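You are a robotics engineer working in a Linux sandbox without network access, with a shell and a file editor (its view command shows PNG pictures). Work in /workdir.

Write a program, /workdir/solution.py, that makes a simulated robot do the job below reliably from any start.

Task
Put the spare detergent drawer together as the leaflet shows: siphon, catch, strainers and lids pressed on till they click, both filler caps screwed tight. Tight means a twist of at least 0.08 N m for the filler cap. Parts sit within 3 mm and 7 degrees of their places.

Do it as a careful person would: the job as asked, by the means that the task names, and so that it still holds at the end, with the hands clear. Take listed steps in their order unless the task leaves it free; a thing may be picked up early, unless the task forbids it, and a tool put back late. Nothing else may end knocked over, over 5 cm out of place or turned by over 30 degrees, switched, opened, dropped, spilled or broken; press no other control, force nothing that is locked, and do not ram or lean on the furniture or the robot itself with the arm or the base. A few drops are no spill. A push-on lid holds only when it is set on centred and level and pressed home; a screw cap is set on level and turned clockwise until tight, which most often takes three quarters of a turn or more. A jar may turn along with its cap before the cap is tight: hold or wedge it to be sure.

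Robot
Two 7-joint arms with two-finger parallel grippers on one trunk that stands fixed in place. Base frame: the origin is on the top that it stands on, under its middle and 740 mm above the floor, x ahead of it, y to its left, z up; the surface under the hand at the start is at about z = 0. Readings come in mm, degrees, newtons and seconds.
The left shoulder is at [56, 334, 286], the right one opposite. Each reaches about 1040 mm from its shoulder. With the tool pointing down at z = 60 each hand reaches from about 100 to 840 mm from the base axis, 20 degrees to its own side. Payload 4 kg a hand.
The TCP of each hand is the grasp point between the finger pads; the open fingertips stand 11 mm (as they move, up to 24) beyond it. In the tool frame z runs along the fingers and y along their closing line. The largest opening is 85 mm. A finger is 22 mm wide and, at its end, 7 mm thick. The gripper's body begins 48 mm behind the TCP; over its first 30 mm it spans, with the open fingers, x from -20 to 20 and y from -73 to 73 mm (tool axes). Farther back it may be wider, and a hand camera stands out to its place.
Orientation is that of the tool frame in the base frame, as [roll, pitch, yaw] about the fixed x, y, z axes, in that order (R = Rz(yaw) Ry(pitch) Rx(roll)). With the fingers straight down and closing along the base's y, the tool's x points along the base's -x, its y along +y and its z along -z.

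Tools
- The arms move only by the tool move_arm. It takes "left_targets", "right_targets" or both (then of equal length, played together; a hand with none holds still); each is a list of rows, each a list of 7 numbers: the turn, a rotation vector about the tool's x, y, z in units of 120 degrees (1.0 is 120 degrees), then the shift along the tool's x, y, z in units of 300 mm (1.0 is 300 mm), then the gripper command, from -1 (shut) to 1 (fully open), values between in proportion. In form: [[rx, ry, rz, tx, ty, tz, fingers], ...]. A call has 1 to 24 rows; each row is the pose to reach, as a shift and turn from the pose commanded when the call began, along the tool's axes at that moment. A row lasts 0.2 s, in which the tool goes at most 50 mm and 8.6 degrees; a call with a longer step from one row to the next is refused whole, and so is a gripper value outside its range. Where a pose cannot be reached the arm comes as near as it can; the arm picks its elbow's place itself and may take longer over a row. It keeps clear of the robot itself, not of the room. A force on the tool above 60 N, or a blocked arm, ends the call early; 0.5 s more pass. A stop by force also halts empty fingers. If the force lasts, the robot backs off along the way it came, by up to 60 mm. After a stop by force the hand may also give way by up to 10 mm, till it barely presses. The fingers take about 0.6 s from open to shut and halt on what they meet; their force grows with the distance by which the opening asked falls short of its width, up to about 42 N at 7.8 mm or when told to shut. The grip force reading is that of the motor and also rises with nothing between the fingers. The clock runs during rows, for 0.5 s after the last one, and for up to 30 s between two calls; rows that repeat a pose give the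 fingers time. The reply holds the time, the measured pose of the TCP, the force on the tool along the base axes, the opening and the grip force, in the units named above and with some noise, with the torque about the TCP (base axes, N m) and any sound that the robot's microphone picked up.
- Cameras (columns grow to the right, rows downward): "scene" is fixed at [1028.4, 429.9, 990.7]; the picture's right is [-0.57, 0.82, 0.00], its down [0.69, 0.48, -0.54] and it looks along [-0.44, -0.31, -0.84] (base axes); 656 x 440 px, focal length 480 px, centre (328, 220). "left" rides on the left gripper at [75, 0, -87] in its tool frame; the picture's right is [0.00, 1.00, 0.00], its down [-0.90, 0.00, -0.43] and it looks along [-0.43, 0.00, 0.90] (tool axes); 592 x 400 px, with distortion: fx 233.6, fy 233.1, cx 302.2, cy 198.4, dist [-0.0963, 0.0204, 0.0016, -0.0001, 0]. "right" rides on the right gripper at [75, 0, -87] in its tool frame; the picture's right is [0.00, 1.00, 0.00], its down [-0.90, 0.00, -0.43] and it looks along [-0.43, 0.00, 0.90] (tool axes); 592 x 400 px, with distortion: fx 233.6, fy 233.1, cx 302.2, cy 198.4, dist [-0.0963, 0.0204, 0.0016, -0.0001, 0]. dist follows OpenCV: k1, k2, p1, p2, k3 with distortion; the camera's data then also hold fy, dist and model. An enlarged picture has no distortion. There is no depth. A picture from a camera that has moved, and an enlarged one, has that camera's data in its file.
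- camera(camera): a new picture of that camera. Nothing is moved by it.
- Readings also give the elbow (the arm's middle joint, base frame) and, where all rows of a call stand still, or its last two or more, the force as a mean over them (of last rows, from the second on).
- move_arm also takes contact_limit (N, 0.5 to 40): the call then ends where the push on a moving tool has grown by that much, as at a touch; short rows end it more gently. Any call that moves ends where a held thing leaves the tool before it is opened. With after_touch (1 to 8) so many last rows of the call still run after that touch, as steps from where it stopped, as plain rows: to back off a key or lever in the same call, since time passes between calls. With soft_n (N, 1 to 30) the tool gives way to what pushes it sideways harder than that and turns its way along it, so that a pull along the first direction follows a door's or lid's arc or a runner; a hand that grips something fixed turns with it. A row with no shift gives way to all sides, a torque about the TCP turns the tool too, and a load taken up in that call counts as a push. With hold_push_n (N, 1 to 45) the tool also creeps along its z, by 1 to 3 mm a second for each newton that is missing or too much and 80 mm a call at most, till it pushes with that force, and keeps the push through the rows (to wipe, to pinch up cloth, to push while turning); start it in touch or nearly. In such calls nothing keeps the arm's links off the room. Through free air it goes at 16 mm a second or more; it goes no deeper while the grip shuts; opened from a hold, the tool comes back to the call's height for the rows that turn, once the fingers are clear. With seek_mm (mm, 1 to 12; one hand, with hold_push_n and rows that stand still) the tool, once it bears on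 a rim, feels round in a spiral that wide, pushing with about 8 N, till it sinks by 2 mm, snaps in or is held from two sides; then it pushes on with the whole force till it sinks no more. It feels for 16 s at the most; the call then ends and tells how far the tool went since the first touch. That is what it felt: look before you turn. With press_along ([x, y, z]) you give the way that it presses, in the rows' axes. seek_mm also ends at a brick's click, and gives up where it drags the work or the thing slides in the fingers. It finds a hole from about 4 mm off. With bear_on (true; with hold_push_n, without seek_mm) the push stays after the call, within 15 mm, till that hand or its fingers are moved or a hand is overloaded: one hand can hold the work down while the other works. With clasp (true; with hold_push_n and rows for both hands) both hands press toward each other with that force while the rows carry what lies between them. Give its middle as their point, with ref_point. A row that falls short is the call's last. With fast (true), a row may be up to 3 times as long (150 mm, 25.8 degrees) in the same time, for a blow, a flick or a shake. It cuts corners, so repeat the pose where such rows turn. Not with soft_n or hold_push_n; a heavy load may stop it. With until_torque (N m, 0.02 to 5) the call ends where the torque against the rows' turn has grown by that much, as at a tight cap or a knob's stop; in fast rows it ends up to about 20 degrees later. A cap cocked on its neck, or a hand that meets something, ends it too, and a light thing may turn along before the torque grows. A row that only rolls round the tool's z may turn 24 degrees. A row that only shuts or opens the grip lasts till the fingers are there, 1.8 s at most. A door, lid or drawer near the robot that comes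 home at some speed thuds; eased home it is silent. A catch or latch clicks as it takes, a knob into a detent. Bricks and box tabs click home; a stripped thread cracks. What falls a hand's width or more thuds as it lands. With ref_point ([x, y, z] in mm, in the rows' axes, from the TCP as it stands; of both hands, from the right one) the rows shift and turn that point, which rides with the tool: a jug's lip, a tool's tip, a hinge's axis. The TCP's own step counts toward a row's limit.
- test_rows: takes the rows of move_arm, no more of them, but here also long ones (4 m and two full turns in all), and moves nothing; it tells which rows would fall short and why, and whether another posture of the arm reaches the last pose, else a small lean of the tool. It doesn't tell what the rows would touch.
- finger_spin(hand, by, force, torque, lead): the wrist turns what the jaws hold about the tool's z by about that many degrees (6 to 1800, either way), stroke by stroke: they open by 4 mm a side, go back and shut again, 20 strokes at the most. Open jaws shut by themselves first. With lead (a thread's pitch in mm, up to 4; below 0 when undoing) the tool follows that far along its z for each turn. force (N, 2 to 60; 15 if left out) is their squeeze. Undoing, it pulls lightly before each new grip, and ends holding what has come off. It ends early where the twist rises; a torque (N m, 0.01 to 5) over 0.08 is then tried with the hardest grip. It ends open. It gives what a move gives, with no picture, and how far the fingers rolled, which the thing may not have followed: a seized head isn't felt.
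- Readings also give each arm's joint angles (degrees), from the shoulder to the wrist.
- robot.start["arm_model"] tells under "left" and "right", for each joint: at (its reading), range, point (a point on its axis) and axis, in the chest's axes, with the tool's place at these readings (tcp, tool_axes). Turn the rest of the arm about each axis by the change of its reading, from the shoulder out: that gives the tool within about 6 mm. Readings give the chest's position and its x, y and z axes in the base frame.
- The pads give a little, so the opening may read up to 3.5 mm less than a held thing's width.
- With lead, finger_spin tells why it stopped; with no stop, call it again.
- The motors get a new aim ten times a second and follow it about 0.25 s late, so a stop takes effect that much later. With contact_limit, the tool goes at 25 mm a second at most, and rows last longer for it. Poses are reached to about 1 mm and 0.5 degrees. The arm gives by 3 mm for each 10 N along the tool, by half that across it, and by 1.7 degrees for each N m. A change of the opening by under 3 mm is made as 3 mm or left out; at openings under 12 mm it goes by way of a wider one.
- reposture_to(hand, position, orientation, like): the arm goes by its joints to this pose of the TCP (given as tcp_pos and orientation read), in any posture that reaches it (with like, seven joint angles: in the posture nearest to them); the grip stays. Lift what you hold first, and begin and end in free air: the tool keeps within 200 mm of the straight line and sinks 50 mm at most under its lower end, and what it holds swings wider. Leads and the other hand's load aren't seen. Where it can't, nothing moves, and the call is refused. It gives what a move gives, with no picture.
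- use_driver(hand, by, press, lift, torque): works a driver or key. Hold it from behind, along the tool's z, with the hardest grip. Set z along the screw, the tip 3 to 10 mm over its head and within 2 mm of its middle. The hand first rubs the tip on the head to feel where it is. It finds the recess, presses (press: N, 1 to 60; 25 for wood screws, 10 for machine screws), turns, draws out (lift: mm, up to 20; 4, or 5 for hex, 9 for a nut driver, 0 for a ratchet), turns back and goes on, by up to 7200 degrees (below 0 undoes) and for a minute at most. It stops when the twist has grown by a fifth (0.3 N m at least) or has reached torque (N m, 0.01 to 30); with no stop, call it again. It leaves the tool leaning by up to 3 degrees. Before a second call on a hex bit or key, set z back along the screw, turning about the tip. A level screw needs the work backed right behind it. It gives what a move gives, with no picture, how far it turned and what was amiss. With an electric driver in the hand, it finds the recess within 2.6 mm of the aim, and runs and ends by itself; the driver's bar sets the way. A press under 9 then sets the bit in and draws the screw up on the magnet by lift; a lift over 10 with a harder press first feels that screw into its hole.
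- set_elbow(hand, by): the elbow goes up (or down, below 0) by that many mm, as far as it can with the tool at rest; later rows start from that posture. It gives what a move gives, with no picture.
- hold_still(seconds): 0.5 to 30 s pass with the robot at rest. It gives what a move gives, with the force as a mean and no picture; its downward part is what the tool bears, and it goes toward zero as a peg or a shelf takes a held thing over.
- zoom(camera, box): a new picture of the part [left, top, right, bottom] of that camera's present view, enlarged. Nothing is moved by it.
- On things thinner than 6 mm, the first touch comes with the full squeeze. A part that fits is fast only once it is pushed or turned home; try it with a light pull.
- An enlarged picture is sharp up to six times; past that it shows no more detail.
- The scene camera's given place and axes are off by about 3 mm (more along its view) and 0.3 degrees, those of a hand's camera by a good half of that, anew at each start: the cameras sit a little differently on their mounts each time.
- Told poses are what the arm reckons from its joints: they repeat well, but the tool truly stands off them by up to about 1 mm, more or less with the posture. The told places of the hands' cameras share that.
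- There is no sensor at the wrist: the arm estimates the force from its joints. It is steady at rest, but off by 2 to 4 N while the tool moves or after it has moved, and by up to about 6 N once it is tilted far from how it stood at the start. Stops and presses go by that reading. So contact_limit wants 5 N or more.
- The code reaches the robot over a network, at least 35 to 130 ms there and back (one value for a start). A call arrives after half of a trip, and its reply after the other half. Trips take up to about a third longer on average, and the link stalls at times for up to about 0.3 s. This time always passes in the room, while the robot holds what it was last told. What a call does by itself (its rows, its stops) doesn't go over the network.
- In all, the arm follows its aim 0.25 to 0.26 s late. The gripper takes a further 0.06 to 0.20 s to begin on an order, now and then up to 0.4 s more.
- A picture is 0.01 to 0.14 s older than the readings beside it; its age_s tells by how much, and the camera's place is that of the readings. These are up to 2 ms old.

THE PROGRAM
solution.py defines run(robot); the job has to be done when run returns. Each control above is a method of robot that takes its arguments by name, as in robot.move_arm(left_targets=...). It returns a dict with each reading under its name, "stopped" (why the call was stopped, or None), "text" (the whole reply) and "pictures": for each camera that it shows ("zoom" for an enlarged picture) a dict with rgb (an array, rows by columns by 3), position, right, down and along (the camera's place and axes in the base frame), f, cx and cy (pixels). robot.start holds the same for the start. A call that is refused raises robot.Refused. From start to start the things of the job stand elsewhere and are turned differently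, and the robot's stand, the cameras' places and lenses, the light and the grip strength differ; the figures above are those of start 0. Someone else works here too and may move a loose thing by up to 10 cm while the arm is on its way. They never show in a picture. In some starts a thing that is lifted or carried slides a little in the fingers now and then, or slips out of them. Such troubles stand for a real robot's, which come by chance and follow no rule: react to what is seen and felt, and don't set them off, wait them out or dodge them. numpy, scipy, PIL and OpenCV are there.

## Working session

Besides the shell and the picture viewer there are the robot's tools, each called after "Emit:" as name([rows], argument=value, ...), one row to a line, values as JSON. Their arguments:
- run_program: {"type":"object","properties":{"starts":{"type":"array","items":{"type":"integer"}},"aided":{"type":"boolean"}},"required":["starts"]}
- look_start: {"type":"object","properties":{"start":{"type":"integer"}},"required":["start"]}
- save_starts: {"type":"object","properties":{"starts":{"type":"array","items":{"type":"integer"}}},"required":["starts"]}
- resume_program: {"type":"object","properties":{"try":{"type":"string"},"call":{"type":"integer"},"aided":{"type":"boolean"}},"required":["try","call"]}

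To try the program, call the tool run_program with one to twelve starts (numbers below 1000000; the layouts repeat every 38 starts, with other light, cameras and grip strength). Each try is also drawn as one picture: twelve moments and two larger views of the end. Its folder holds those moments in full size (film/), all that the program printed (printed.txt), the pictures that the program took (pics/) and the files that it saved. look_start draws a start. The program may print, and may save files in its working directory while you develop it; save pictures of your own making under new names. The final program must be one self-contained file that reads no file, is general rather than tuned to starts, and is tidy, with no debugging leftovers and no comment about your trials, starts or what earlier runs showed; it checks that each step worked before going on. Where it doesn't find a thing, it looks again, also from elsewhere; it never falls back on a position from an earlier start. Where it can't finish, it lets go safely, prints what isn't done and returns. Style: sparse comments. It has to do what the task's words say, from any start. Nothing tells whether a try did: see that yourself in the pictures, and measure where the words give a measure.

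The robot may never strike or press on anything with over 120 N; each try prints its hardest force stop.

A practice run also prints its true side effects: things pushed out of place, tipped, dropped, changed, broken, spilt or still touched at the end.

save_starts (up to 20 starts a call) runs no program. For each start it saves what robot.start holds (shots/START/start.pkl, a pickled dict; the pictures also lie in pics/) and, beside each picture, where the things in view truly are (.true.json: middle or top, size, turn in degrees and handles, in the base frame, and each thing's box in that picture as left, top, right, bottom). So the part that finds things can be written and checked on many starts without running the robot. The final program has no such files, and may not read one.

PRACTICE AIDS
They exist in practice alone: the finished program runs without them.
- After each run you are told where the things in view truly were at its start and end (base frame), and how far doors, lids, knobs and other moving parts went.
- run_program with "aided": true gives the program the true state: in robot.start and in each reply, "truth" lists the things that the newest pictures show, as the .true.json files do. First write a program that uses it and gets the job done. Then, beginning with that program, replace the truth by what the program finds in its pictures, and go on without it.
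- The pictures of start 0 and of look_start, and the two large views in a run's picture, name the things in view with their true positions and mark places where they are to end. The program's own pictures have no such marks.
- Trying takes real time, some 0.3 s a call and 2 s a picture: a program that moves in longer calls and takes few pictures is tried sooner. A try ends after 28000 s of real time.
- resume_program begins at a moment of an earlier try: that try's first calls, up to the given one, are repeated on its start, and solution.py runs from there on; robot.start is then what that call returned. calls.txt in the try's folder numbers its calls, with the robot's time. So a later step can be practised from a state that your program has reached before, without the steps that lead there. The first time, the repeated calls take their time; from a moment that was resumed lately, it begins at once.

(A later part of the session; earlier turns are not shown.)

```bash
cd /workdir && ./lg 036_start142 170 | awk '/#475 insert/{f=1} /#558 slide/{f=0} f' | cut -c1-150
```

```text
 559.1 #475 insert filler cap of the detergent lid
 559.1 #475 make_way right
 568.6 fit134 load filler cap of s=0.65 n=0.96 d=[-0.6 0.1 -0.1] r=[-0.2 0.2 0 ]
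 568.6 fit135 load filler cap of s=0.67 n=0.96 d=[-0.3 0.1 -0.5] r=[-0.4 0 0.1]
 568.6 fit136 drawer s=0.66 n=0.49 d=[1.6 -2 -0.2] r=[0 0 0.1]
 568.6 fit137 drawer detergent lid s=0.78 n=0.47 d=[0.3 0 0 ] r=[0 0 0]
 571.2 fit138 load filler cap of s=0.65 n=0.97 d=[-0.7 0.1 -0.1] r=[-0.2 0.3 0 ]
 571.2 fit139 load filler cap of s=0.66 n=0.96 d=[-0.4 0.1 -0.5] r=[-0.5 0.1 0.2]
 571.2 fit140 drawer s=0.64 n=0.45 d=[-0.2 0.1 -0.1] r=[0 0 0]
 571.2 fit141 drawer detergent lid s=0.90 n=0.35 d=[0 -0.1 0 ] r=[0 0 0]
 575.2 #489 cont=6 off [-0.4 0.3 5.6] F [ 0.7 -1.2 -0.4] M [0.19, 0.21, 0.15] o 33.9
 576.4 #490 cont=8 off [-0.4 0.3 5.5] F [ 0.6 -1.1 0.1] M [0.19, 0.23, 0.16] o 33.9
 576.4 #490 screw left filler cap of the detergent lid
 596.3 #492 finger_spin {'fingers rolled': 180.0, 'strokes': 2}
 596.3 fit142 drawer s=0.65 n=0.48 d=[0.9 0.5 -0.4] r=[0 0 -0.3]
 596.3 fit143 drawer detergent lid s=0.86 n=0.45 d=[0.3 -0.1 0.1] r=[0 0 -0.3]
 616.1 #495 finger_spin {'fingers rolled': 180.0, 'strokes': 2}
 616.1 fit144 drawer s=0.68 n=0.47 d=[0.3 -0.1 -0.2] r=[0 0 0.1]
 616.1 fit145 drawer detergent lid s=0.88 n=0.44 d=[0.1 -0.1 0.1] r=[0 0 -0.1]
 643.4 #498 finger_spin the twist at the wrist rose to the torque asked for {'fingers rolled': 143.0, 'strokes': 3}
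 643.4 fit146 drawer s=0.72 n=0.52 d=[0.1 0.4 -0.2] r=[0 0.1 0.3]
 643.4 fit147 drawer detergent lid s=0.45 n=0.54 d=[-0.3 0.4 0 ] r=[0 0 0.2]
 643.4 #500 is_tight left
 647.5 #502 hold=15 off [ 283.8 -287.6 96.7] F [-0.7 3.4 15.6] M [0.42, 0.34, -0.06] o 33.9
 648.7 #503 hold=15 off [ 284 -288 96.6] F [-0.8 5.1 14.3] M [0.29, 0.4, 0.05] o 33.9
 649.9 #504 hold=15 off [ 284 -288.1 96.5] F [-0.7 5.3 15.7] M [0.28, 0.3, 0.13] o 33.9
 651.1 #505 hold=15 off [ 284 -288.2 96.5] F [-1 2.6 15.4] M [0.53, 0.2, 0.29] o 33.9
 652.4 #506 hold=15 off [ 284.1 -288.3 96.5] F [-1.1 3.5 16.2] M [0.48, 0.18, 0.2] o 33.9
 653.6 #507 hold=15 off [ 284.2 -288.4 96.5] F [-0.5 2.6 15.1] M [0.42, 0.19, 0.29] o 33.9
 654.8 #508 hold=15 off [ 284.2 -288.4 96.4] F [-2.3 2.8 14.7] M [0.52, 0.05, 0.26] o 33.9
 656.2 #509 hold=1 off [ 283.6 -287.7 96.5] F [-0.2 -2.3 2.1] M [0.26, 0.02, 0.19] o 33.9
 669.5 #511 finger_spin the twist at the wrist rose to the torque asked for {'fingers rolled': 1.0, 'strokes': 2}
 669.5 fit148 drawer s=0.72 n=0.53 d=[-2.2 0 -0.1] r=[0 0.1 -2.1]
 669.5 fit149 drawer detergent lid s=0.51 n=0.55 d=[-0.3 0.3 0 ] r=[0 0 0.1]
 669.5 #513 is_tight left
 673.1 #515 hold=15 off [ 283.8 -288.5 95.3] F [-0.9 4.5 15.4] M [0.34, 0.32, -0.01] o 33.9
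 674.3 #516 hold=15 off [ 283.9 -288.7 95.3] F [-1.8 3.6 14.5] M [0.51, 0.18, 0.3] o 33.9
 675.5 #517 hold=15 off [ 284.1 -289.5 95.3] F [-1.1 -0.1 15.2] M [0.37, 0.38, 0.68] o 33.9
 676.9 #518 hold=1 off [ 284.4 -288.7 95.5] F [ 1.7 -3.2 2.1] M [0.13, 0.24, 0.4] o 33.9
 679.5 fit150 drawer s=0.70 n=0.67 d=[0.2 -1.2 0.2] r=[0 0 -0.9]
 679.5 fit151 drawer detergent lid s=0.58 n=0.68 d=[0 0.5 0 ] r=[0 0 -0.2]
 679.5 #522 slide_drawer
 684.2 fit152 drawer s=0.78 n=0.58 d=[-0.1 -0.2 -0.3] r=[0 0.1 0.1]
 697.0 fit153 drawer s=0.74 n=0.65 d=[0.9 -0.5 -0.3] r=[0 0 1.4]
 697.0 #534 slide_drawer
 701.3 fit154 drawer s=0.76 n=0.68 d=[-0.2 0 -0.2] r=[0 0 0.1]
 711.5 fit155 drawer s=0.75 n=0.67 d=[1 -0.4 0.3] r=[0 0 1.1]
 711.5 #546 slide_drawer
 714.5 fit156 drawer s=0.77 n=0.68 d=[0 0.3 -0.3] r=[0 0 0.1]
 724.6 fit157 drawer s=0.76 n=0.67 d=[0.4 -0.3 0.1] r=[-0.1 0 0.7]
```

```bash
cd /workdir && export OPENBLAS_NUM_THREADS=1 && cat > /tmp/a.py <<'E'
exec(open('/workdir/dev/off.py').read())
for n in (522,534,546):
    job=state(f'runs/036_start142/state{n:04d}.pkl'); part=job.parts[10]
    print(n,job.tray.T[:3,3],np.degrees(np.arctan2(job.tray.T[1,0],job.tray.T[0,0])),part.home[:3,3],[np.linalg.norm((part.home[:3,3]-h.arm.shoulder)[:2]) for h in job.hands],[h.arm.shoulder for h in job.hands],[len(h.missed) for h in job.hands])
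    T=job.better_place([p for p in job.parts if not p.fast]); print('  target',T[:3,3],np.degrees(np.arctan2(T[1,0],T[0,0])))
    job.tray.put(T); print('  ',[np.linalg.norm((part.home[:3,3]-h.arm.shoulder)[:2]) for h in job.hands],[[s.cost.min() for s in Planner(job.room,p).seats.values()] for p in job.parts if not p.fast])
print(job.leaflet.T[:3,3],job.block.T[:3,3] if job.block.known else None,[ (p.name,p.middle) for p in job.parts if not p.fast])
E
python3 /tmp/a.py; ls runs/036_start142 | grep -v "^fit\|^state"
```

```text
522 [ 277.8 -344.1    0.3] -97.46440906079432 [ 244.5 -396.5   70.2] [np.float64(749.5371239903973), np.float64(195.82833390904847)] [array([ 60.1, 330. , 285.9]), array([  60.3, -330. ,  285.9])] [0, 0]
  target [ 306.9 -319.7    0.3] -115.46440906079434
   [np.float64(717.3624617572992), np.float64(200.8832184225835)] [[np.float64(2.332658027859718), np.float64(inf)], [np.float64(1.2040508456159105), np.float64(3.2953784707223717)]]
534 [ 307.9 -319.9   -0.3] -114.06761116457426 [ 261.  -360.6   69.6] [np.float64(719.2677037067737), np.float64(203.03573457460655)] [array([ 60.1, 330. , 285.9]), array([  60.3, -330. ,  285.9])] [0, 0]
  target [ 306.9 -319.7    0.3] -115.46440906079434
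   [np.float64(717.3624617572992), np.float64(200.8832184225835)] [[np.float64(2.375458027859718), np.float64(inf)], [np.float64(1.2036508456159105), np.float64(3.2953784707223717)]]
546 [ 308.  -320.     0.3] -114.34317617774202 [ 260.9 -360.3   70.2] [np.float64(718.9893990992266), np.float64(202.86643793010052)] [array([ 60.1, 330. , 285.9]), array([  60.3, -330. ,  285.9])] [0, 0]
  target [ 306.9 -319.7    0.3] -115.46440906079434
   [np.float64(717.3624617572992), np.float64(200.8832184225835)] [[np.float64(2.279458027859718), np.float64(inf)], [np.float64(1.1788508456159106), np.float64(3.2953784707223717)]]
[ 613.6 -321.    -0. ] [379.  -20.5  -0.1] [('filler cap of the softener lid', array([ 443.4, -707.8,    8. ])), ('drawer front', array([ 448.5, -380. ,   37. ]))]
calls.txt
film
film.png
log.txt
pics
printed.txt
solution.py
```

```bash
cd /workdir && cat fastall; cat dev/fake.py; for l in 1 16 18; do cat /tmp/fast/$l.txt | cut -c1-150; done; ls /tmp/fast | tr '\n' ' '; pgrep -f fake.py
```

```text
#!/bin/bash
# planning test over layouts (38.. = mirrored); results in /tmp/fast/
export OPENBLAS_NUM_THREADS=1; rm -rf /tmp/fast; mkdir -p /tmp/fast
echo $@ | tr ' ' '\n' | xargs -P 2 -I{} sh -c 'timeout 900 python3 /workdir/dev/fake.py {} dev/spy.py dev/e9.py fast > /tmp/fast/{}.txt 2>&1'
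# offline kinematic stand-in for smoke tests: python3 dev/fake.py LAYOUT [dev files]
import sys,os
exec(open('/workdir/dev/lib.py').read())
COL={'tray':(160,155,140),'flap':(45,105,170),'catch':(200,110,40),'siphon':(50,140,70),'strainer':(185,183,175),'filler':(190,188,180),'detergent':(40,95,165),'softener':(190,105,125),'front':(105,135,95),'leaflet':(175,172,158),'block':(170,135,85)}
MESH=Shape([lathe([(17.5,8),(17.5,34)])],step=50)
def faces(solid):
    if not hasattr(solid,'F'):
        solid.F=[]
        for pl in solid.planes:
            P=solid.points[np.abs(solid.points@pl[:3]+pl[3]+solid.radius)<.02]+pl[:3]*solid.radius
            if len(P)<3: continue
            c=P.mean(0); u=unit(P[0]-c); v=np.cross(pl[:3],u); P=P[np.argsort(np.arctan2((P-c)@v,(P-c)@u))]
            solid.F.append((P+unit(P-c)*solid.radius*1.2,pl[:3]))
    return solid.F
def render(C,f,cx,cy,items,size=(592,399)):
    W,H=size; img=np.full((H,W,3),100.,np.float32); zb=np.zeros((H,W),np.float32); back=inverse(C)
    U,V=np.meshgrid((np.arange(W,dtype=np.float32)+.5-cx)/f,(np.arange(H,dtype=np.float32)+.5-cy)/f)
    for shape,T,col in items:
        M=back@T; c=apply(M,shape.middle)
        if c[2]<-shape.reach: continue
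        for s in shape.solids:
            for P,n in faces(s):
                Q=apply(M,P); m=M[:3,:3]@n; d=m@Q[0]
                if d>=0 or Q[:,2].max()<8: continue
                if Q[:,2].min()<8:
                    R=[]
                    for a,b in zip(Q,np.roll(Q,-1,0)):
                        if a[2]>=8: R.append(a)
                        if (a[2]>=8)!=(b[2]>=8): R.append(a+(b-a)*(8-a[2])/(b[2]-a[2]))
                    Q=np.array(R)
                p=np.clip(Q[:,:2]/Q[:,2:]*f+(cx-.5,cy-.5),-3e4,3e4); lo=np.maximum(p.min(0),0).astype(int); hi=np.minimum(p.max(0)+2,size).astype(int)
                if (hi<=lo).any(): continue
                k=np.zeros((hi[1]-lo[1],hi[0]-lo[0]),np.uint8); cv2.fillConvexPoly(k,((p-lo)*16).astype(np.int32),1,8,4)
                sl=slice(lo[1],hi[1]),slice(lo[0],hi[0]); iz=(m[0]*U[sl]+m[1]*V[sl]+m[2])/d; k=(k>0)&(iz>zb[sl])
                zb[sl][k]=iz[k]; img[sl][k]=np.array(col)*(.8+.2*(T[:3,:3]@n)@(.4,.5,.77))*(.8+.2*min(apply(T,P)[:,2].mean()/30,1))*1.15
    return np.clip(cv2.GaussianBlur(img,(0,0),.8)+np.random.normal(size=img.shape),0,255).astype(np.uint8)
class Fake:
    class Refused(Exception): pass
    def __init__(s,i,events=()):
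        i,mirror=i%38,i>=38
        s.start=pickle.load(open(f'/workdir/shots/{i}/start.pkl','rb')); s.t=0; s.n=0; s.events=dict(events); s.grabs=0; s.lifts=0
        s.H={n:Hand(s,n) for n in('left','right')}; s.H['left'].other=s.H['right']; s.H['right'].other=s.H['left']
        s.leaflet,s.tray,s.block,s.parts=the_things(); s.TT=TT=truth_of(i)
        if mirror:
            for t in TT: t['centre'][1]*=-1; t['yaw']=180-t['yaw']
        from_truth(TT,s.leaflet,s.tray,s.parts)
        for b in TT:
            if b['name']=='catch block': s.block.put(pose(turn(Z,b['yaw']),np.r_[b['centre'][:2],0]))
        s.all=[t for t in [s.leaflet,s.tray,s.block]+s.parts if t.known]
        for t in s.parts:
            if not t.known: t.put(shifted(t.kind.rests[0],s.tray.middle*(1,1,0))); s.free(t); s.all.append(t)
        s.room=Room(list(s.H.values()),s.leaflet,[])
        for h in s.H.values(): h.off=h.T@inverse(h.arm.forward(h.q)[2][0]); h.held=None
    def reply(s,stopped=None,**k):
        r=dict(time=s.t,stopped=stopped,text='',pictures={},**k)
        for n,h in s.H.items(): r.update({n+'_orientation':Rotation.from_matrix(h.T[:3,:3]).as_euler('xyz',degrees=True),n+'_tcp_pos':h.T[:3,3].copy(),n+'_joint angles':h.q.copy(),n+'_force':[0,0,0],n+'_moment':[0,0,getattr(h,'twist',0)],n+'_opening':h.opening})
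        return r
    def zoom(s,camera,box):
        p=s.start['pictures'][camera]; s.t+=.1
        items=[(t.shape,t.T,next(c for k,c in COL.items() if k in t.name)) for t in s.all]
        items=[i for i,t in zip(items,s.all) if 'strainer' not in t.name]+[x for t in s.all if 'strainer' in t.name for x in((t.kind.coloured,t.T,COL['strainer']),(MESH,t.T,(70,70,72)))]
        for h in s.H.values(): items+=[(pad_shape(int(h.opening)),h.T,(30,30,30))]+[(a,b,(150,150,150)) for a,b in h.blockers()[1:]]+[(Shape(finger_shape(int(h.opening)).solids[4:],step=200),h.T,(30,30,30))]
        C=View(p).told if camera=='scene' else s.H[camera].T@CAMERA
        b=np.array(box,float).reshape(2,2); K=np.array([[p['f'],0,p['cx']],[0,p['f'],p['cy']],[0,0,1]])
        n=cv2.undistortPoints(b[:,None],K,np.array(p.get('dist',[0.]*5)))[:,0]; f=592/(n[1,0]-n[0,0]); cx,cy=(296,199.5)-n.mean(0)*f
        r=s.reply(); r['pictures']={'zoom':dict(rgb=render(C,f,cx,cy,items),position=C[:3,3],right=C[:3,0],down=C[:3,1],along=C[:3,2],f=f,cx=cx,cy=cy)}; return r
    def seat_of(s,t):
        for p in s.parts:
            if p.kind is t.kind and (p.parent is s.tray or p.parent.fast):
                o=(inverse(p.home)@t.T)[:3,3]
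                if np.hypot(*o[:2])<8 and o[2]<p.entry+5 and t.T[2,2]>.98: return p,o
        return None,None
    def fall(s,t):
        t.put(pose(turn(Z,np.random.uniform(360)),np.r_[t.middle[:2],0])@t.kind.rests[np.random.randint(len(t.kind.rests))]); s.free(t)
    def free(s,t):
        T=t.T
        for r in range(0,300,2):
            a=np.random.uniform(7); t.put(shifted(T,r*np.array([np.cos(a),np.sin(a),0])))
            if all(t.shape.boxes.at(t.T).gap(o.shape.boxes.at(o.T))[0]>15 for o in s.all if o is not t) and t.middle[0]>120: return
    def bump(s,h):
        body=gripper_boxes(int(h.opening),0.).at(h.T); body=Boxes(body.poses,body.half,0.)
        for t in s.all:
            if t is not h.held and not(t.kind.turns>4 and np.linalg.norm(t.middle-h.T[:3,3])<50) and body.gap(t.shape.boxes.at(t.T))[0]<-1.5: print('   BUMP',h.name,t.name,s.t)
    def near_body(s,h,q):
        g=gripper_boxes(int(h.opening)).at(h.arm.forward(q)[2]); o=h.other; b=o.arm.links(o.q[None])[0]
        return np.minimum(g.gap(s.room.fixtures)-9,(h.arm.links(q)[0]+g).gap(Boxes(b.poses[0],b.half,b.margin))+5)
    def move_arm(s,left_targets=None,right_targets=None,**k):
        h=s.H['left' if left_targets else 'right']; rows=np.array(left_targets or right_targets); T0=h.T; stop=None; heard={}; last=np.zeros(7)
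        for r in rows:
            if np.linalg.norm(r[3:6]-last[3:6])*300>50.01 or np.linalg.norm(r[:3]-last[:3])*120>(24 if not r[:2].any() and not r[3:6].any() else 8.61): raise s.Refused('step')
            last=r; T=T0@pose(Rotation.from_rotvec(r[:3]*120,degrees=True).as_matrix(),r[3:6]*300); s.t+=.2
            q,ok=h.arm.follow(h.q,T[None],6)
            if not ok[0] or h.arm.room(q)[0]<0: q,ok=h.arm.follow(np.clip(q,h.arm.limits[:,0]+8,h.arm.limits[:,1]-8),T[None],6)
            if not ok[0] or h.arm.room(q)[0]<0 or s.near_body(h,q)[0]<min(0,s.near_body(h,h.q[None])[0]-.5): print('   short',h.name,ok,h.arm.room(q),s.near_body(h,q)); break
            h.q,h.T=q[0],T
            if h.held is not None and h.held.base is h and h.held is not s.tray:
                p,o=s.seat_of(h.held); floor=p is not None and (0 if (np.abs(o[:2])<np.add(p.play,1)).all() or o[2]<p.entry-3 else p.entry)
                depth=(floor-o[2]) if p is not None else -lowest(h.held.shape.boxes.at(h.held.T))[0]-(1 if h.held.kind.turns<5 else 2)
                if depth>.3: h.T=shifted(h.T,depth*Z); stop='the force on the tool changed by as much as was asked'; break
        s.t+=.5; want=(rows[-1,6]+1)*42.5
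        if 'hold_push_n' in k and h.held is not None and k['hold_push_n']>19 and not getattr(s.seat_of(h.held)[0],'snapped',1-(s.seat_of(h.held)[0] is not None)): heard={'heard':'snap'}; s.seat_of(h.held)[0].snapped=1
        h.twist=getattr(h,'twist',0)+.2 if 'hold_push_n' in k else 0
        if h.held is not None and want>h.opening+1: s.release(h)
        if h.held is None:
            if want<h.opening-1:
                for t in s.all:
                    L=apply(inverse(h.T)@t.T,t.shape.at); tip=fingertip(h.opening)
                    L=L[(np.abs(L[:,0])<11)&(L[:,2]<tip)&(L[:,2]>tip-38)&(np.abs(L[:,1])<h.opening/2+1)]
                    if len(L)>1:
                        w=t.kind.grasps.widths; h.held=t; h.opening=float(w[np.abs(w-h.opening+8).argmin()])-.5
                        if not t.fast: t.put(t.T,h)
                        elif 'flap' in t.name: s.tray.put(s.tray.T,h)
                        break
            if h.held is None: h.opening=want
        if h.held is None and h.T[2,3]<130:
            for t in s.parts:
                if t.known and not t.fast and t.base is None and np.linalg.norm(t.middle-h.T[:3,3])<90 and not getattr(t,'near',0):
                    t.near=1; s.grabs+=1
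                    if s.events.get(f'move{s.grabs}'): t.put(shifted(t.T,[40,40,0])); s.free(t); print('   MOVED',t.name)
        s.bump(h)
        return s.reply(stop,**heard)
    def release(s,h):
        t,h.held=h.held,None
        if s.tray.base is h: s.tray.put(s.tray.T)
        if t is None or t.base is not h: return
        p,o=s.seat_of(t) if t is not s.tray else (None,0)
        if h.other.held is t: t.put(t.T,h.other)
        elif p is not None and o[2]<3:
            if p is not t: t.base,t.local=p.base,p.local; t=p
            t.put(t.home,t.parent); t.fast=True
        elif lowest(t.shape.boxes.at(t.T))[0]<3: t.put(t.T)
        else: print('   DROP',t.name,o); s.fall(t)
    def finger_spin(s,hand,**k):
        h=s.H[hand]; s.release(h); h.opening=51.; s.t+=20; return s.reply('the twist at the wrist rose',**{'fingers rolled':100})
    def hold_still(s,seconds): s.t+=seconds; return s.reply()
    def reposture_to(s,hand,position,orientation,like):
        h=s.H[hand]; nb=s.near_body(h,np.linspace(h.q,like,20))
        if nb.min()<min(0,nb[0]-.5) or np.abs(h.q-like).max()>60 and np.random.uniform()<.1: raise s.Refused('no way %.0f'%nb.min())
        s.t+=np.abs(h.q-like).max()/20+.8; h.q=np.array(like); h.T=pose(Rotation.from_euler('xyz',orientation,degrees=True).as_matrix(),position)
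        if h.held is not None:
            s.lifts+=1
            if s.events.get(f'slip{s.lifts}'): t,h.held=h.held,None; h.opening=0.; s.fall(t); print('   SLIP',t.name); return s.reply('the held thing left the tool')
        return s.reply()
if __name__=='__main__':
    lay=int(sys.argv[1]); R=Fake(lay,[(a,1) for a in sys.argv[2:] if not a.endswith('.py')]); W=types.SimpleNamespace(Hand=Hand)
    code=[open(f).read() for f in sys.argv[2:] if f.endswith('.py')]
    os.makedirs(f'/tmp/f{lay}',exist_ok=True); os.chdir(f'/tmp/f{lay}')
    for c in code: exec(c)
    np.random.seed(lay)
    if 'fast' in sys.argv: exec(open('/workdir/dev/fast.py').read())
    run(R); print(lay,'time',round(R.t),'cpu',round(time.process_time()),'not in:',[p.name for p in R.parts if not p.fast])
The drawer is put together.
1 time 460 cpu 72 not in: []
The drawer is put together.
16 time 451 cpu 29 not in: []
Stopped: neither hand can take the siphon cap where it lies.
Not done: siphon cap, detergent tank, softener tank, strainer of the detergent tank, strainer of the softener tank, detergent lid, softener lid, fille
18 time 84 cpu 16 not in: ['siphon cap', 'detergent tank', 'softener tank', 'strainer of the detergent tank', 'strainer of the softener tank', 'deterg
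1.txt 16.txt 18.txt 27.txt 29.txt 3.txt 31.txt 37.txt 38.txt 39.txt 4.txt 40.txt 41.txt 42.txt 43.txt 44.txt 45.txt 46.txt 47.txt 48.txt 49.txt 5.txt 50.txt 51.txt 52.txt 53.txt 54.txt 55.txt 56.txt 57.txt 58.txt 59.txt 60.txt 61.txt 62.txt 63.txt 64.txt 65.txt 66.txt 67.txt 68.txt 69.txt 70.txt 71.txt 72.txt 73.txt 74.txt 75.txt 
```

```bash
cd /workdir && export OPENBLAS_NUM_THREADS=1 && cat dev/fast.py; cat > /tmp/a.py <<'E'
exec(open('/workdir/dev/off.py').read())
import glob
for l,name in ((18,'siphon'),(37,'detergent lid'),(41,'strainer of the det')):
    f=sorted(glob.glob(f'/tmp/f{l}/state*.pkl'),key=os.path.getmtime)[-1]
    job=state(f); part=next(p for p in job.parts if p.name.startswith(name))
    print(l,f,part.middle,[np.linalg.norm((part.middle-h.arm.shoulder)[:2]).round() for h in job.hands], any(name[:8] in t['name'] for t in truth_of(l%38)), part.shape.boxes.at(part.T).gap(job.room.obstacles(part),100.), [t['name'] for t in truth_of(l%38) if name[:6] in t['name']])
E
python3 /tmp/a.py; grep -c short /tmp/fast/{29,52,54,71}.txt; tail -12 /tmp/f29/log.txt | cut -c1-150
```

```text
# truth in place of vision, for planning tests
def _true(t,near=None):
    if t.name in('tray','leaflet','block'): return getattr(R,t.name).T
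    same=[p for p in R.parts if p.shape.reach==t.shape.reach]
    at=t.middle if t.known else t.last_seen
    p=min(same,key=lambda p:np.linalg.norm(p.middle-at)+(1000*p.fast if not t.fast and t.base is None else 0))
    if not t.known: return p.T
    S=p.T@t.kind.symmetries; T=S[angle_between(S,t.T).argmin()]
    return T
def _survey(self):
    for h in self.hands: h.set_fingers(85); h.feel(shifted(h.T,max(420-h.T[2,3],0)*Z))
    for a,b in zip([self.leaflet,self.tray,self.block]+self.parts,[R.leaflet,R.tray,R.block]+R.parts):
        if b.known: a.put(b.T); a.trust=1.; self.room.take_in(a)
    for b in R.TT:
        if b['name']=='dish brush': self.room.clutter.append(Shape([block(*b['size'])]).boxes.at(pose(turn(Z,b['yaw']),b['centre'])))
    for a,b in itertools.combinations(self.parts,2):
        if a.kind is b.kind and (a.middle-b.middle)@(a.home-b.home)[:3,3]<0: a.local,b.local=b.local,a.local
def _scan2(self,hand,whole,things,*a):
    for t in things: t.put(_true(t))
def _measure(self,t,*a,**k):
    F=Fit(_true(t),.9); F.worth=.9
    if np.linalg.norm(apply(F.T,t.shape.middle)-t.middle)>8: F.worth=F.score=0
    return F
def _search(self,wanted,*a,**k):
    for t in wanted: t.put(_true(t)); t.trust=1.
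Job.survey=_survey; Job.scan=_scan2; Job.measure=Job.identify=_measure; Job.search=_search
Job.check_load=lambda self,h: h.load.put(_true(h.load),h)
Job.check_drawer=lambda self,h,p: self.tray.put(R.tray.T)
Hand.look=lambda self,p=None: None
def dump(job): pass
/tmp/fast/29.txt:27
/tmp/fast/52.txt:26
/tmp/fast/54.txt:26
/tmp/fast/71.txt:26
 202.8 #140 recover strainer of the detergent tank
 202.8 #140 take strainer of the detergent tank cost 239 right
 202.8   REFUSED reposture_to no way -4
 202.8   TROUBLE reposture_to was refused: no way -4
 204.2   TROUBLE the right hand did not arrive: out of reach
 204.2 #142 recover strainer of the detergent tank
 204.2 #142 take strainer of the detergent tank cost 255 right
 204.2   REFUSED reposture_to no way -5
 204.2   TROUBLE reposture_to was refused: no way -5
 205.6   TROUBLE the right hand did not arrive: out of reach
 205.6 #144 withdraw
 206.3 cpu 504.355903112Traceback (most recent call last):
  File "/tmp/a.py", line 4, in <module>
    f=sorted(glob.glob(f'/tmp/f{l}/state*.pkl'),key=os.path.getmtime)[-1]
      ~~~~~~~~~~~~~~~~~~~~~~~~~~~~~~~~~~~~~~~~~~~~~~~~~~~~~~~~~~~~~~~^^^^
IndexError: list index out of range
```

```bash
cd /workdir && export OPENBLAS_NUM_THREADS=1 && cat > /tmp/a.py <<'E'
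exec(open('/workdir/dev/off.py').read())
import glob,re
for r in sorted(glob.glob('runs/036*')):
    L=open(r+'/log.txt').read().split('\n')
    for i,l in enumerate(L):
        if 'has slipped' in l:
            name=re.search('the (.*) has slipped',l)[1]
            n0=[int(re.search(r'#(\d+)',x)[1]) for x in L[:i] if ' take ' in x][-1]; n1=int(re.search(r'#(\d+)',L[i+1])[1]); n2=[int(re.search(r'#(\d+)',x)[1]) for x in L[i:] if ' take ' in x][0]
            P=[next(p for p in state(f'{r}/state{n:04d}.pkl').parts if p.name==name) for n in(n0,n1,n2)]
            print(r[-3:],name[:12],'from',P[0].middle,'lost',P[1].last_seen,'found',P[2].middle,'up',P[2].T[2,:3],'tray',state(f'{r}/state{n0:04d}.pkl').tray.middle[:2])
E
python3 /tmp/a.py
```

```text
115 detergent ta from [261.3 308.   30. ] lost [260.6 308.9 129.6] found [279.  383.8  25. ] up [1. 0. 0.] tray [332.2 -51.9]
118 strainer of  from [ 119.1 -661.6    9. ] lost [ 148.4 -511.7  161.8] found [ 193.1 -618.7    9. ] up [-0.  1. -0.] tray [ 253.8 -317.4]
125 filler cap o from [459.4  41.9   8. ] lost [ 324.1 -124.9  106.5] found [425.6 -40.    8. ] up [-0.  0.  1.] tray [ 263.  -220.5]
147 detergent ta from [410.9 -32.7  30. ] lost [411.1 -33.  130.8] found [406.3 -33.4  30. ] up [ 0. -0. -1.] tray [ 284.7 -196.4]
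147 strainer of  from [223.1 113.5   9. ] lost [358.8 166.4 351.8] found [345.1 366.4   9. ] up [ 0.  1. -0.] tray [ 287.  -192.7]
148 detergent ta from [320.3 271.8  30. ] lost [319.7 270.1 129.9] found [313.7 275.9  30. ] up [-0. -0. -1.] tray [309.1 127.6]
```

```bash
cd /workdir && export OPENBLAS_NUM_THREADS=1 && cat dev/sub.py dev/lib.py dev/build.py dev/e9.py dev/e5.py && cp -r src /tmp/src_036b && python3 - <<'E'
exec(open('/workdir/dev/sub.py').read())
sub('src/b_parts.py',
'''    """A sort of thing: shape, colour, symmetry about z, ways to lie (the usual one first) and grasps."""

    def __init__(self, shape, tint, turns=1, downs=(-Z,), zones=(), coloured=None):
        self.shape, self.tint, self.turns, self.coloured = shape, tint, turns, coloured or shape
''','''    """A sort of thing: shape, colour, symmetry about z, ways to lie (the usual one first) and grasps.

    A two-faced thing has much the same outline when it is upside down.
    """

    def __init__(self, shape, tint, turns=1, downs=(-Z,), zones=(), coloured=None, two_faced=False):
        self.shape, self.tint, self.turns, self.coloured = shape, tint, turns, coloured or shape
        self.flip = twisted(np.eye(4), np.r_[0, 0, 0, np.pi * Y], shape.middle) if two_faced else None
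''',
"((12, 12, (0, length)), Z, Y, (table,), (0,), 2)], ends)","((12, 12, (0, length)), Z, Y, (table,), (0,), 2)], ends, True)",
"return Kind(Shape(solids), tint, 2, (-Z, -X, Z), [","return Kind(Shape(solids, [(oblong(44.4, length - 5.6, 59.8), Z)]), tint, 2, (-Z, -X, Z), [",
"(((22, 25), 110, (0, 60)), Z, X, (8,), places, 1, 30)])","(((22, 25), 110, (0, 60)), Z, X, (8,), places, 1, 30)], two_faced=True)",
"""    return Kind(shape, white, 24, (-Z, Z, -Y), [(line, X, Z, (1.8,)), (line, X, -Z, (-14.2,)), (line, X, Y, (-9,))])""",
"""    zones = [(line, X, Z, (1.8,)), (line, X, -Z, (-14.2,)), (line, X, Y, (-9,))]
    return Kind(shape, white, 24, (-Z, Z, -Y), zones, two_faced=True)""")
sub('src/c_vision.py',
'''    """A pose, how well the edges in sight support it, and what share of the edges is in sight."""

    def __init__(self, T, score=0.0, seen=0.0):
        self.T, self.score, self.seen, self.worth = T, score, seen, 0.0
''','''    """A pose, how well the edges in sight support it, their share of all edges and their length."""

    def __init__(self, T, score=0.0, seen=0.0, length=0.0):
        self.T, self.score, self.seen, self.length, self.worth = T, score, seen, length, 0.0
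''',"score, edges.length.sum() / edges.whole)","score, edges.length.sum() / edges.whole, edges.length.sum())")
E
python3 dev/build.py
cat > /tmp/a.py <<'E'
exec(open('/workdir/dev/off.py').read())
import glob,re
out=[]
for r in sorted(glob.glob('runs/036*'))[int(sys.argv[1])::2]:
    L=open(r+'/log.txt').read().split('\n')
    steps=[(int(m[1]),m[2],m[3]) for l in L if (m:=re.match(r' *[\d.]+ #(\d+) (take|insert|hand_over|set_down|recover|slide_drawer|withdraw) ?(.*?)( cost.*)?$',l))]
    pm=picmap(r)
    for (n,what,name),(n2,what2,_) in zip(steps,steps[1:]):
        if what not in('take','insert') or what2=='recover' and what=='take': continue
        job=state(f'{r}/state{n:04d}.pkl'); part=next(p for p in job.parts if p.name==name)
        if part.kind.flip is None: continue
        zs=[k for k in sorted(pm) if n<k<=n2]
        cases=[]
        if what=='take' and what2!='take':
            j2=state(f'{r}/state{n2:04d}.pkl'); p2=next(p for p in j2.parts if p.name==name); hand=job.hands[j2.hands.index(p2.base)]
            cases=[('low',job,hand,part,zs[-2]),('up',j2,p2.base,p2,zs[-1])]
        elif what=='insert' and zs: cases=[('ins',job,part.base,part,zs[0])]
        for tag,J,hand,p,z in cases:
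            v=View(pic(r,z),hand.mount,balance=hand.balance); hand.T=v.told@inverse(CAMERA)
            v.blockers=[(finger_shape(int(hand.opening if tag!='low' else {60:30,48:26,16:42}.get(round(p.shape.high[2]),58) if 'tank' not in name[-4:] or 'str' in name else 58)),hand.T)]
            prior=spread((2,2,.3),(.3,.3,3)) if tag=='low' else spread(1,1)
            a=J.measure(p,[v],prior); b=J.measure(p,[v],spread(.7,.7),a.T@p.kind.flip)
            out.append((name[:8] if 'tank' not in name[-4:] or 'str' in name else 'tank',tag,r[-3:],z,a.score,a.length,b.score,b.length))
pickle.dump(out,open(f'/tmp/flip{sys.argv[1]}.pkl','wb'))
E
python3 /tmp/a.py 0 & python3 /tmp/a.py 1; wait
cat > /tmp/b.py <<'E'
import pickle,numpy as np
np.set_printoptions(precision=2,suppress=True,linewidth=220)
O=sum([pickle.load(open(f'/tmp/flip{i}.pkl','rb')) for i in(0,1)],[])
for k in sorted({o[:2] for o in O}):
    S=[o for o in O if o[:2]==k]; A=np.array([o[4:] for o in S])
    for b in(.3,):
        d=((A[:,0]-b)*A[:,1]-(A[:,2]-b)*A[:,3])/np.maximum(A[:,1],A[:,3])
        print(k,len(S),'score',np.percentile(A[:,0],(5,50)),'d',np.sort(d)[:6],np.median(d).round(2),[S[i][2:4] for i in np.argsort(d)[:3]])
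E
python3 /tmp/b.py
```

```text
def sub(p,*pairs):
    s=open(p).read()
    for a,b in zip(pairs[::2],pairs[1::2]):
        assert a in s,(p,a); s=s.replace(a,b)
    open(p,'w').write(s)
def between(p,a,b,new):
    s=open(p).read(); i=s.index(a); j=s.index(b,i) if b else len(s); open(p,'w').write(s[:i]+new+s[j:])
import glob,json,pickle,sys,time,os
os.chdir('/workdir'); sys.path.insert(0,'/workdir')
SRC=''.join(open(f).read() for f in sorted(glob.glob('src/*.py')))
open('/tmp/all.py','w').write(SRC); exec(compile(SRC,'/tmp/all.py','exec'))
exec(open('dev/truth.py').read())
from ortho import load
from mont import mont
from lay import things as truth_of
np.set_printoptions(precision=2,suppress=True,linewidth=170)
def draw(view,items,sc=1,gam=.7,others=()):
    im=(255*(np.clip(view.rgb,0,255)/255)**gam).astype(np.uint8)[:,:,::-1].copy()
    im=cv2.resize(im,None,fx=sc,fy=sc,interpolation=cv2.INTER_CUBIC)
    for shape,T in items:
        at,al,out,ln,rim=shape.edges_from(apply(inverse(T),view.eye)); at=apply(T,at)
        if not len(at): continue
        s=view.sees(at,others); px=(view.project(at[s])[0]+.5)*sc-.5
        for (u,v),r in zip(px,rim[s]): cv2.circle(im,(int(u*16),int(v*16)),12,(0,0,255) if r else (0,255,255),-1,cv2.LINE_AA,4)
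    return im
import glob,sys,base64
src=''.join(open(f).read() for f in sorted(glob.glob('/workdir/src/*.py')))
for f in sys.argv[1:]:
    src+='\n'+(f'STATE={base64.b64encode(open(f,"rb").read())!r}\n' if f.endswith('.pkl') else open(f).read())
open('/workdir/solution.py','w').write(src); compile(src,'s','exec')
_run=run
def run(robot):
    try: _run(robot)
    except Exception: log(traceback.format_exc()[-900:]); print('CRASH')
    log('cpu',time.process_time())
def run(robot):
    job=restore(robot,STATE)
    try:
        for p in job.parts: job.bring(p)
    except Exception: log(traceback.format_exc()[-500:])Traceback (most recent call last):
  File "/tmp/a.py", line 22, in <module>
    a=J.measure(p,[v],prior); b=J.measure(p,[v],spread(.7,.7),a.T@p.kind.flip)
  File "/tmp/all.py", line 1457, in measure
    found = fit(thing.shape, start, views, prior, thing.kind.tint, self.room.screens([thing]), **options)
  File "<string>", line 17, in fit
AttributeError: 'NoneType' object has no attribute 'f_code'
Traceback (most recent call last):
  File "/tmp/a.py", line 22, in <module>
    a=J.measure(p,[v],prior); b=J.measure(p,[v],spread(.7,.7),a.T@p.kind.flip)
  File "/tmp/all.py", line 1457, in measure
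    found = fit(thing.shape, start, views, prior, thing.kind.tint, self.room.screens([thing]), **options)
  File "<string>", line 17, in fit
AttributeError: 'NoneType' object has no attribute 'f_code'
Traceback (most recent call last):
  File "/tmp/b.py", line 3, in <module>
    O=sum([pickle.load(open(f'/tmp/flip{i}.pkl','rb')) for i in(0,1)],[])
                       ~~~~^^^^^^^^^^^^^^^^^^^^^^^^^^
FileNotFoundError: [Errno 2] No such file or directory: '/tmp/flip0.pkl'
```

```bash
cd /workdir && export OPENBLAS_NUM_THREADS=1 && sed -i 's/^import glob,re$/import glob,re; fit=_fit/' /tmp/a.py && (python3 /tmp/a.py 0 & python3 /tmp/a.py 1; wait); python3 /tmp/b.py
```

```text
('filler c', 'ins') 19 score [0.61 0.66] d [0.09 0.1  0.1  0.11 0.11 0.11] 0.12 [('123', 511), ('116', 517), ('115', 620)]
('filler c', 'low') 23 score [0.4  0.56] d [-0.27 -0.13 -0.07 -0.07 -0.06 -0.06] -0.04 [('116', 492), ('128', 461), ('142', 470)]
('filler c', 'up') 23 score [0.49 0.61] d [0.03 0.05 0.08 0.09 0.09 0.1 ] 0.13 [('116', 497), ('123', 508), ('116', 515)]
('siphon c', 'ins') 12 score [0.63 0.67] d [0.06 0.1  0.11 0.12 0.12 0.12] 0.12 [('133', 193), ('147', 246), ('115', 232)]
('siphon c', 'low') 14 score [0.76 0.83] d [0.04 0.04 0.07 0.08 0.09 0.1 ] 0.13 [('115', 209), ('118', 192), ('144', 176)]
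('siphon c', 'up') 14 score [0.56 0.75] d [-0.    0.01  0.02  0.03  0.06  0.09] 0.12 [('118', 197), ('115', 214), ('125', 177)]
('strainer', 'ins') 51 score [0.19 0.55] d [-0.08 -0.05 -0.02 -0.02 -0.02 -0.01] 0.14 [('148', 499), ('147', 682), ('148', 407)]
('strainer', 'low') 39 score [0.54 0.6 ] d [0.08 0.1  0.11 0.11 0.11 0.11] 0.16 [('144', 284), ('128', 288), ('116', 316)]
('strainer', 'up') 39 score [0.47 0.54] d [0.09 0.09 0.09 0.1  0.1  0.11] 0.15 [('133', 311), ('116', 321), ('128', 293)]
('tank', 'ins') 24 score [0.47 0.59] d [-0.12 -0.11 -0.05  0.    0.01  0.02] 0.05 [('147', 337), ('148', 299), ('133', 248)]
('tank', 'low') 24 score [0.59 0.66] d [-0.09 -0.08 -0.04 -0.02 -0.01  0.01] 0.06 [('148', 275), ('147', 315), ('115', 282)]
('tank', 'up') 24 score [0.54 0.61] d [-0.06 -0.04 -0.01 -0.    0.01  0.01] 0.05 [('147', 320), ('148', 280), ('133', 244)]
```

```bash
cd /workdir && python3 -c "
import json,glob
f=glob.glob('shots/22/**/*scene*.true.json',recursive=True)[0]; d=json.load(open(f))
d=d if isinstance(d,list) else d.get('things',d)
for t in d[:4]: print(t)
"; cat > /tmp/c.py <<'E'
exec(open('/workdir/dev/off.py').read())
L=[('116',492),('128',461),('116',497),('133',244),('133',248),('148',275),('148',299),('115',282),('115',209),('118',197),('133',193),('144',284)]
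ims=[cv2.resize(pic(f'runs/036_start{r}',n)['rgb'][:,:,::-1],(444,300)) for r,n in L]
cv2.imwrite('/tmp/m.png',np.vstack([np.hstack(ims[i:i+4]) for i in(0,4,8)]))
E
python3 /tmp/c.py
```

```text
{'name': 'detergent drawer tray', 'centre': [325.0, 0.0, 23.0], 'size': [170.0, 216.0, 45.0], 'yaw': -90.0, 'tilt': 0, 'foot_top_z': [0.0, 45.0], 'box': [276, 170, 421, 296]}
{'name': 'powder flap', 'centre': [567.0, 311.0, 32.0], 'size': [54.0, 22.0, 64.0], 'yaw': -133.0, 'tilt': 0, 'foot_top_z': [0.0, 64.0], 'box': [117, 235, 149, 259]}
{'name': 'drawer front', 'centre': [430.0, -283.0, 37.0], 'size': [180.0, 40.0, 74.0], 'yaw': 69.0, 'tilt': 0, 'foot_top_z': [0.0, 74.0], 'box': [369, 101, 450, 152]}
{'name': 'detergent tank', 'centre': [340.0, 144.0, 30.0], 'size': [50.0, 192.0, 60.0], 'yaw': -93.0, 'tilt': 0, 'foot_top_z': [0.0, 60.0], 'box': [240, 220, 333, 320]}
```

View /tmp/m.png

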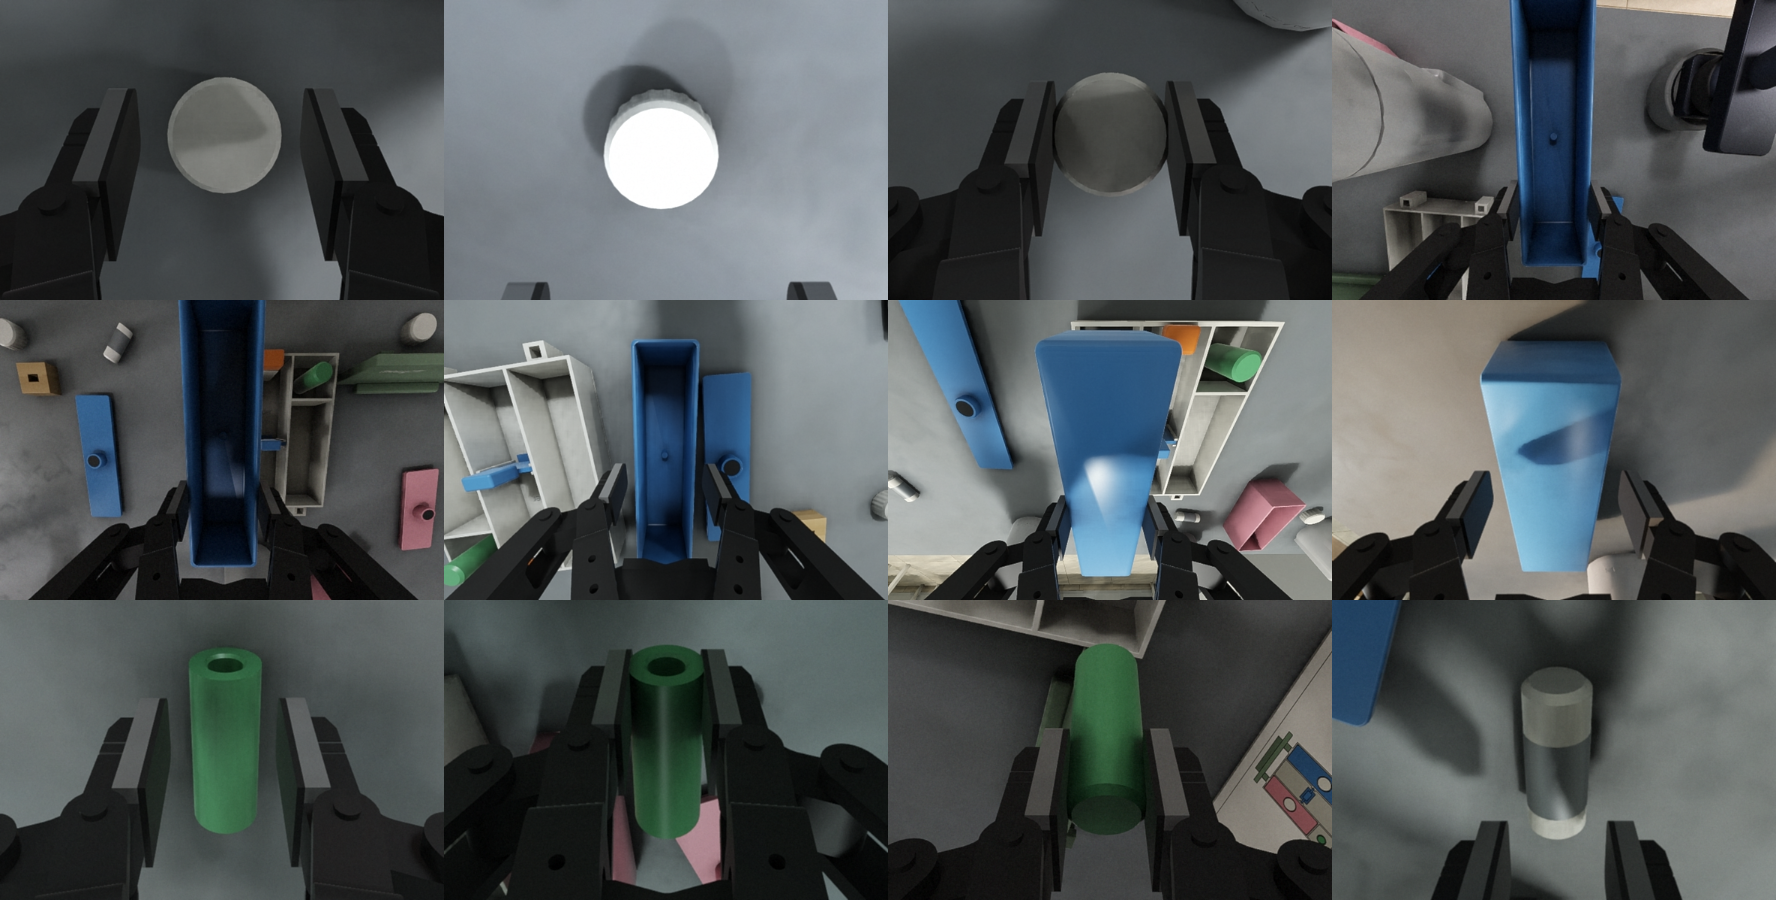

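```bash
cd /workdir && export OPENBLAS_NUM_THREADS=1 && cp /tmp/src_036b/b_parts.py /tmp/src_036b/c_vision.py src/ && python3 - <<'E'
exec(open('/workdir/dev/sub.py').read())
sub('src/b_parts.py',
'''    """A sort of thing: shape, colour, symmetry about z, ways to lie (the usual one first) and grasps."""

    def __init__(self, shape, tint, turns=1, downs=(-Z,), zones=(), coloured=None):
        self.shape, self.tint, self.turns, self.coloured = shape, tint, turns, coloured or shape
''','''    """A sort of thing: shape, colour, symmetry about z, ways to lie (the usual one first) and grasps.

    A thing that is open at one end has a mouth: points on its rim, and as many inside it.
    """

    def __init__(self, shape, tint, turns=1, downs=(-Z,), zones=(), coloured=None, mouth=None):
        self.shape, self.tint, self.turns, self.coloured = shape, tint, turns, coloured or shape
        self.mouth = mouth and np.stack(mouth, 1)
        self.flip = twisted(np.eye(4), np.r_[0, 0, 0, np.pi * Y], shape.middle)
''',
"""    return Kind(Shape([lathe(profile)], marks, 1.5), tint, 24, (-Y, -Z, Z), [
        (line, X, Z, (length - 17, length - 23), (0,), 0, 30), (line, X, -Z, (-17,), (0,), 0, 30),
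        (line, X, Y, (table,), (8 - length / 2, 0, length / 2 - 9)),
        ((12, 12, (0, length)), Z, Y, (table,), (0,), 2)], ends)""",
"""    zones = [(line, X, Z, (length - 17, length - 23), (0,), 0, 30), (line, X, -Z, (-17,), (0,), 0, 30),
             (line, X, Y, (table,), (8 - length / 2, 0, length / 2 - 9)),
             ((12, 12, (0, length)), Z, Y, (table,), (0,), 2)]
    mouth = circle(0.75 * diameter, 0), circle(0.2 * diameter, 0)
    return Kind(Shape([lathe(profile)], marks, 1.5), tint, 24, (-Y, -Z, Z), zones, ends, mouth)""",
"""    return Kind(Shape(solids), tint, 2, (-Z, -X, Z), [
        (sides, X, Z, (44,), places, 0, 45), (sides, X, -Z, (-18,), places, 0, 30),
        (((22, 25), 110, (0, 60)), Z, X, (8,), places, 1, 30)])""",
"""    zones = [(sides, X, Z, (44,), places, 0, 45), (sides, X, -Z, (-18,), places, 0, 30),
             (((22, 25), 110, (0, 60)), Z, X, (8,), places, 1, 30)]
    mouth = [[(s * x, y, 60) for s in (1, -1) for y in np.linspace(-0.45, 0.45, 20) * length] for x in (23.2, 14)]
    return Kind(Shape(solids), tint, 2, (-Z, -X, Z), zones, mouth=mouth)""",
"""    return Kind(shape, white, 24, (-Z, Z, -Y), [(line, X, Z, (1.8,)), (line, X, -Z, (-14.2,)), (line, X, Y, (-9,))])""",
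"""    zones = [(line, X, Z, (1.8,)), (line, X, -Z, (-14.2,)), (line, X, Y, (-9,))]
    return Kind(shape, white, 24, (-Z, Z, -Y), zones, mouth=(circle(29, 0), circle(20, 0)))""")
open('src/g_search.py','a').write('''

def hollowness(kind, T, view, others):
    """How much darker a view shows a thing's mouth than its rim; NaN where it does not show them."""
    pairs, facing = apply(T, kind.mouth), np.sign(kind.mouth[0, 0, 2] - 1) * T[:3, 2]
    pairs = pairs[view.sees(pairs[:, 0], others) & view.sees(pairs[:, 1], others)
                  & (unit(view.eye - pairs[:, 1]) @ facing > 0.3)]
    if len(pairs) < 12:
        return np.nan
    levels = np.log(view.colours(view.project(pairs)[0], 1).sum(-1) + 20)
    return np.median(levels[:, 0] - levels[:, 1])
''')
sub('/tmp/a.py',"part.kind.flip is None","part.kind.mouth is None","; b=J.measure(p,[v],spread(.7,.7),a.T@p.kind.flip)","; S=J.room.screens([p])","a.score,a.length,b.score,b.length","a.score,hollowness(p.kind,a.T,v,S),hollowness(p.kind,a.T@p.kind.flip,v,S)")
E
python3 dev/build.py; (python3 /tmp/a.py 0 & python3 /tmp/a.py 1; wait)
cat > /tmp/b.py <<'E'
import pickle,numpy as np
np.set_printoptions(precision=2,suppress=True,linewidth=220)
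O=sum([pickle.load(open(f'/tmp/flip{i}.pkl','rb')) for i in(0,1)],[])
for k in sorted({o[:2] for o in O}):
    S=[o for o in O if o[:2]==k and o[4]>.38]; A=np.array([o[4:] for o in S])
    for c,s in((1,1),(2,-1)):
        i=np.argsort(s*A[:,c]); i=i[np.isfinite(A[i,c])]
        if len(i): print(k,'own ' if c==1 else 'flip',len(i),'/',len(S),A[i[:5],c],np.median(A[i,c]).round(2),[S[j][2:4] for j in i[:3]])
E
python3 /tmp/b.py
```

```text
('filler c', 'ins') flip 19 / 19 [ 0.12  0.02  0.01  0.01 -0.  ] -0.03 [('133', 613), ('142', 480), ('123', 511)]
('filler c', 'low') flip 22 / 22 [0.02 0.02 0.01 0.01 0.01] -0.0 [('115', 553), ('118', 586), ('123', 503)]
('filler c', 'up') flip 23 / 23 [ 0.04  0.02  0.02  0.   -0.  ] -0.02 [('123', 462), ('115', 618), ('142', 475)]
('siphon c', 'ins') flip 9 / 12 [ 0.   -0.02 -0.03 -0.03 -0.06] -0.06 [('118', 215), ('116', 170), ('115', 232)]
('siphon c', 'low') own  4 / 14 [0.34 0.56 0.69 0.8 ] 0.62 [('118', 192), ('128', 171), ('125', 172)]
('siphon c', 'up') own  4 / 14 [1.01 1.1  1.15 1.21] 1.13 [('118', 197), ('128', 176), ('125', 177)]
('siphon c', 'up') flip 1 / 14 [0.1] 0.1 [('116', 167)]
('strainer', 'ins') flip 38 / 38 [0.22 0.14 0.08 0.05 0.05] -0.03 [('148', 760), ('115', 441), ('128', 359)]
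('strainer', 'low') own  11 / 39 [0.23 0.39 0.41 0.43 0.48] 0.5 [('118', 400), ('125', 290), ('123', 335)]
('strainer', 'low') flip 16 / 39 [0.24 0.17 0.06 0.04 0.04] 0.01 [('148', 753), ('148', 682), ('147', 666)]
('strainer', 'up') own  12 / 39 [0.6  0.69 0.76 0.82 0.85] 0.92 [('118', 405), ('123', 340), ('147', 581)]
('strainer', 'up') flip 22 / 39 [0.21 0.03 0.03 0.01 0.01] -0.01 [('147', 756), ('118', 326), ('148', 382)]
('tank', 'ins') own  24 / 24 [-0.07 -0.02  0.62  0.87  0.94] 1.22 [('148', 299), ('147', 337), ('133', 280)]
('tank', 'low') own  21 / 24 [1.03 1.06 1.08 1.09 1.1 ] 1.25 [('125', 224), ('123', 247), ('133', 273)]
('tank', 'low') flip 2 / 24 [1.29 0.83] 1.06 [('147', 315), ('148', 275)]
('tank', 'up') own  21 / 24 [0.56 0.87 0.97 1.   1.  ] 1.12 [('133', 278), ('118', 293), ('142', 268)]
('tank', 'up') flip 2 / 24 [1.1  0.86] 0.98 [('147', 320), ('148', 280)]
```

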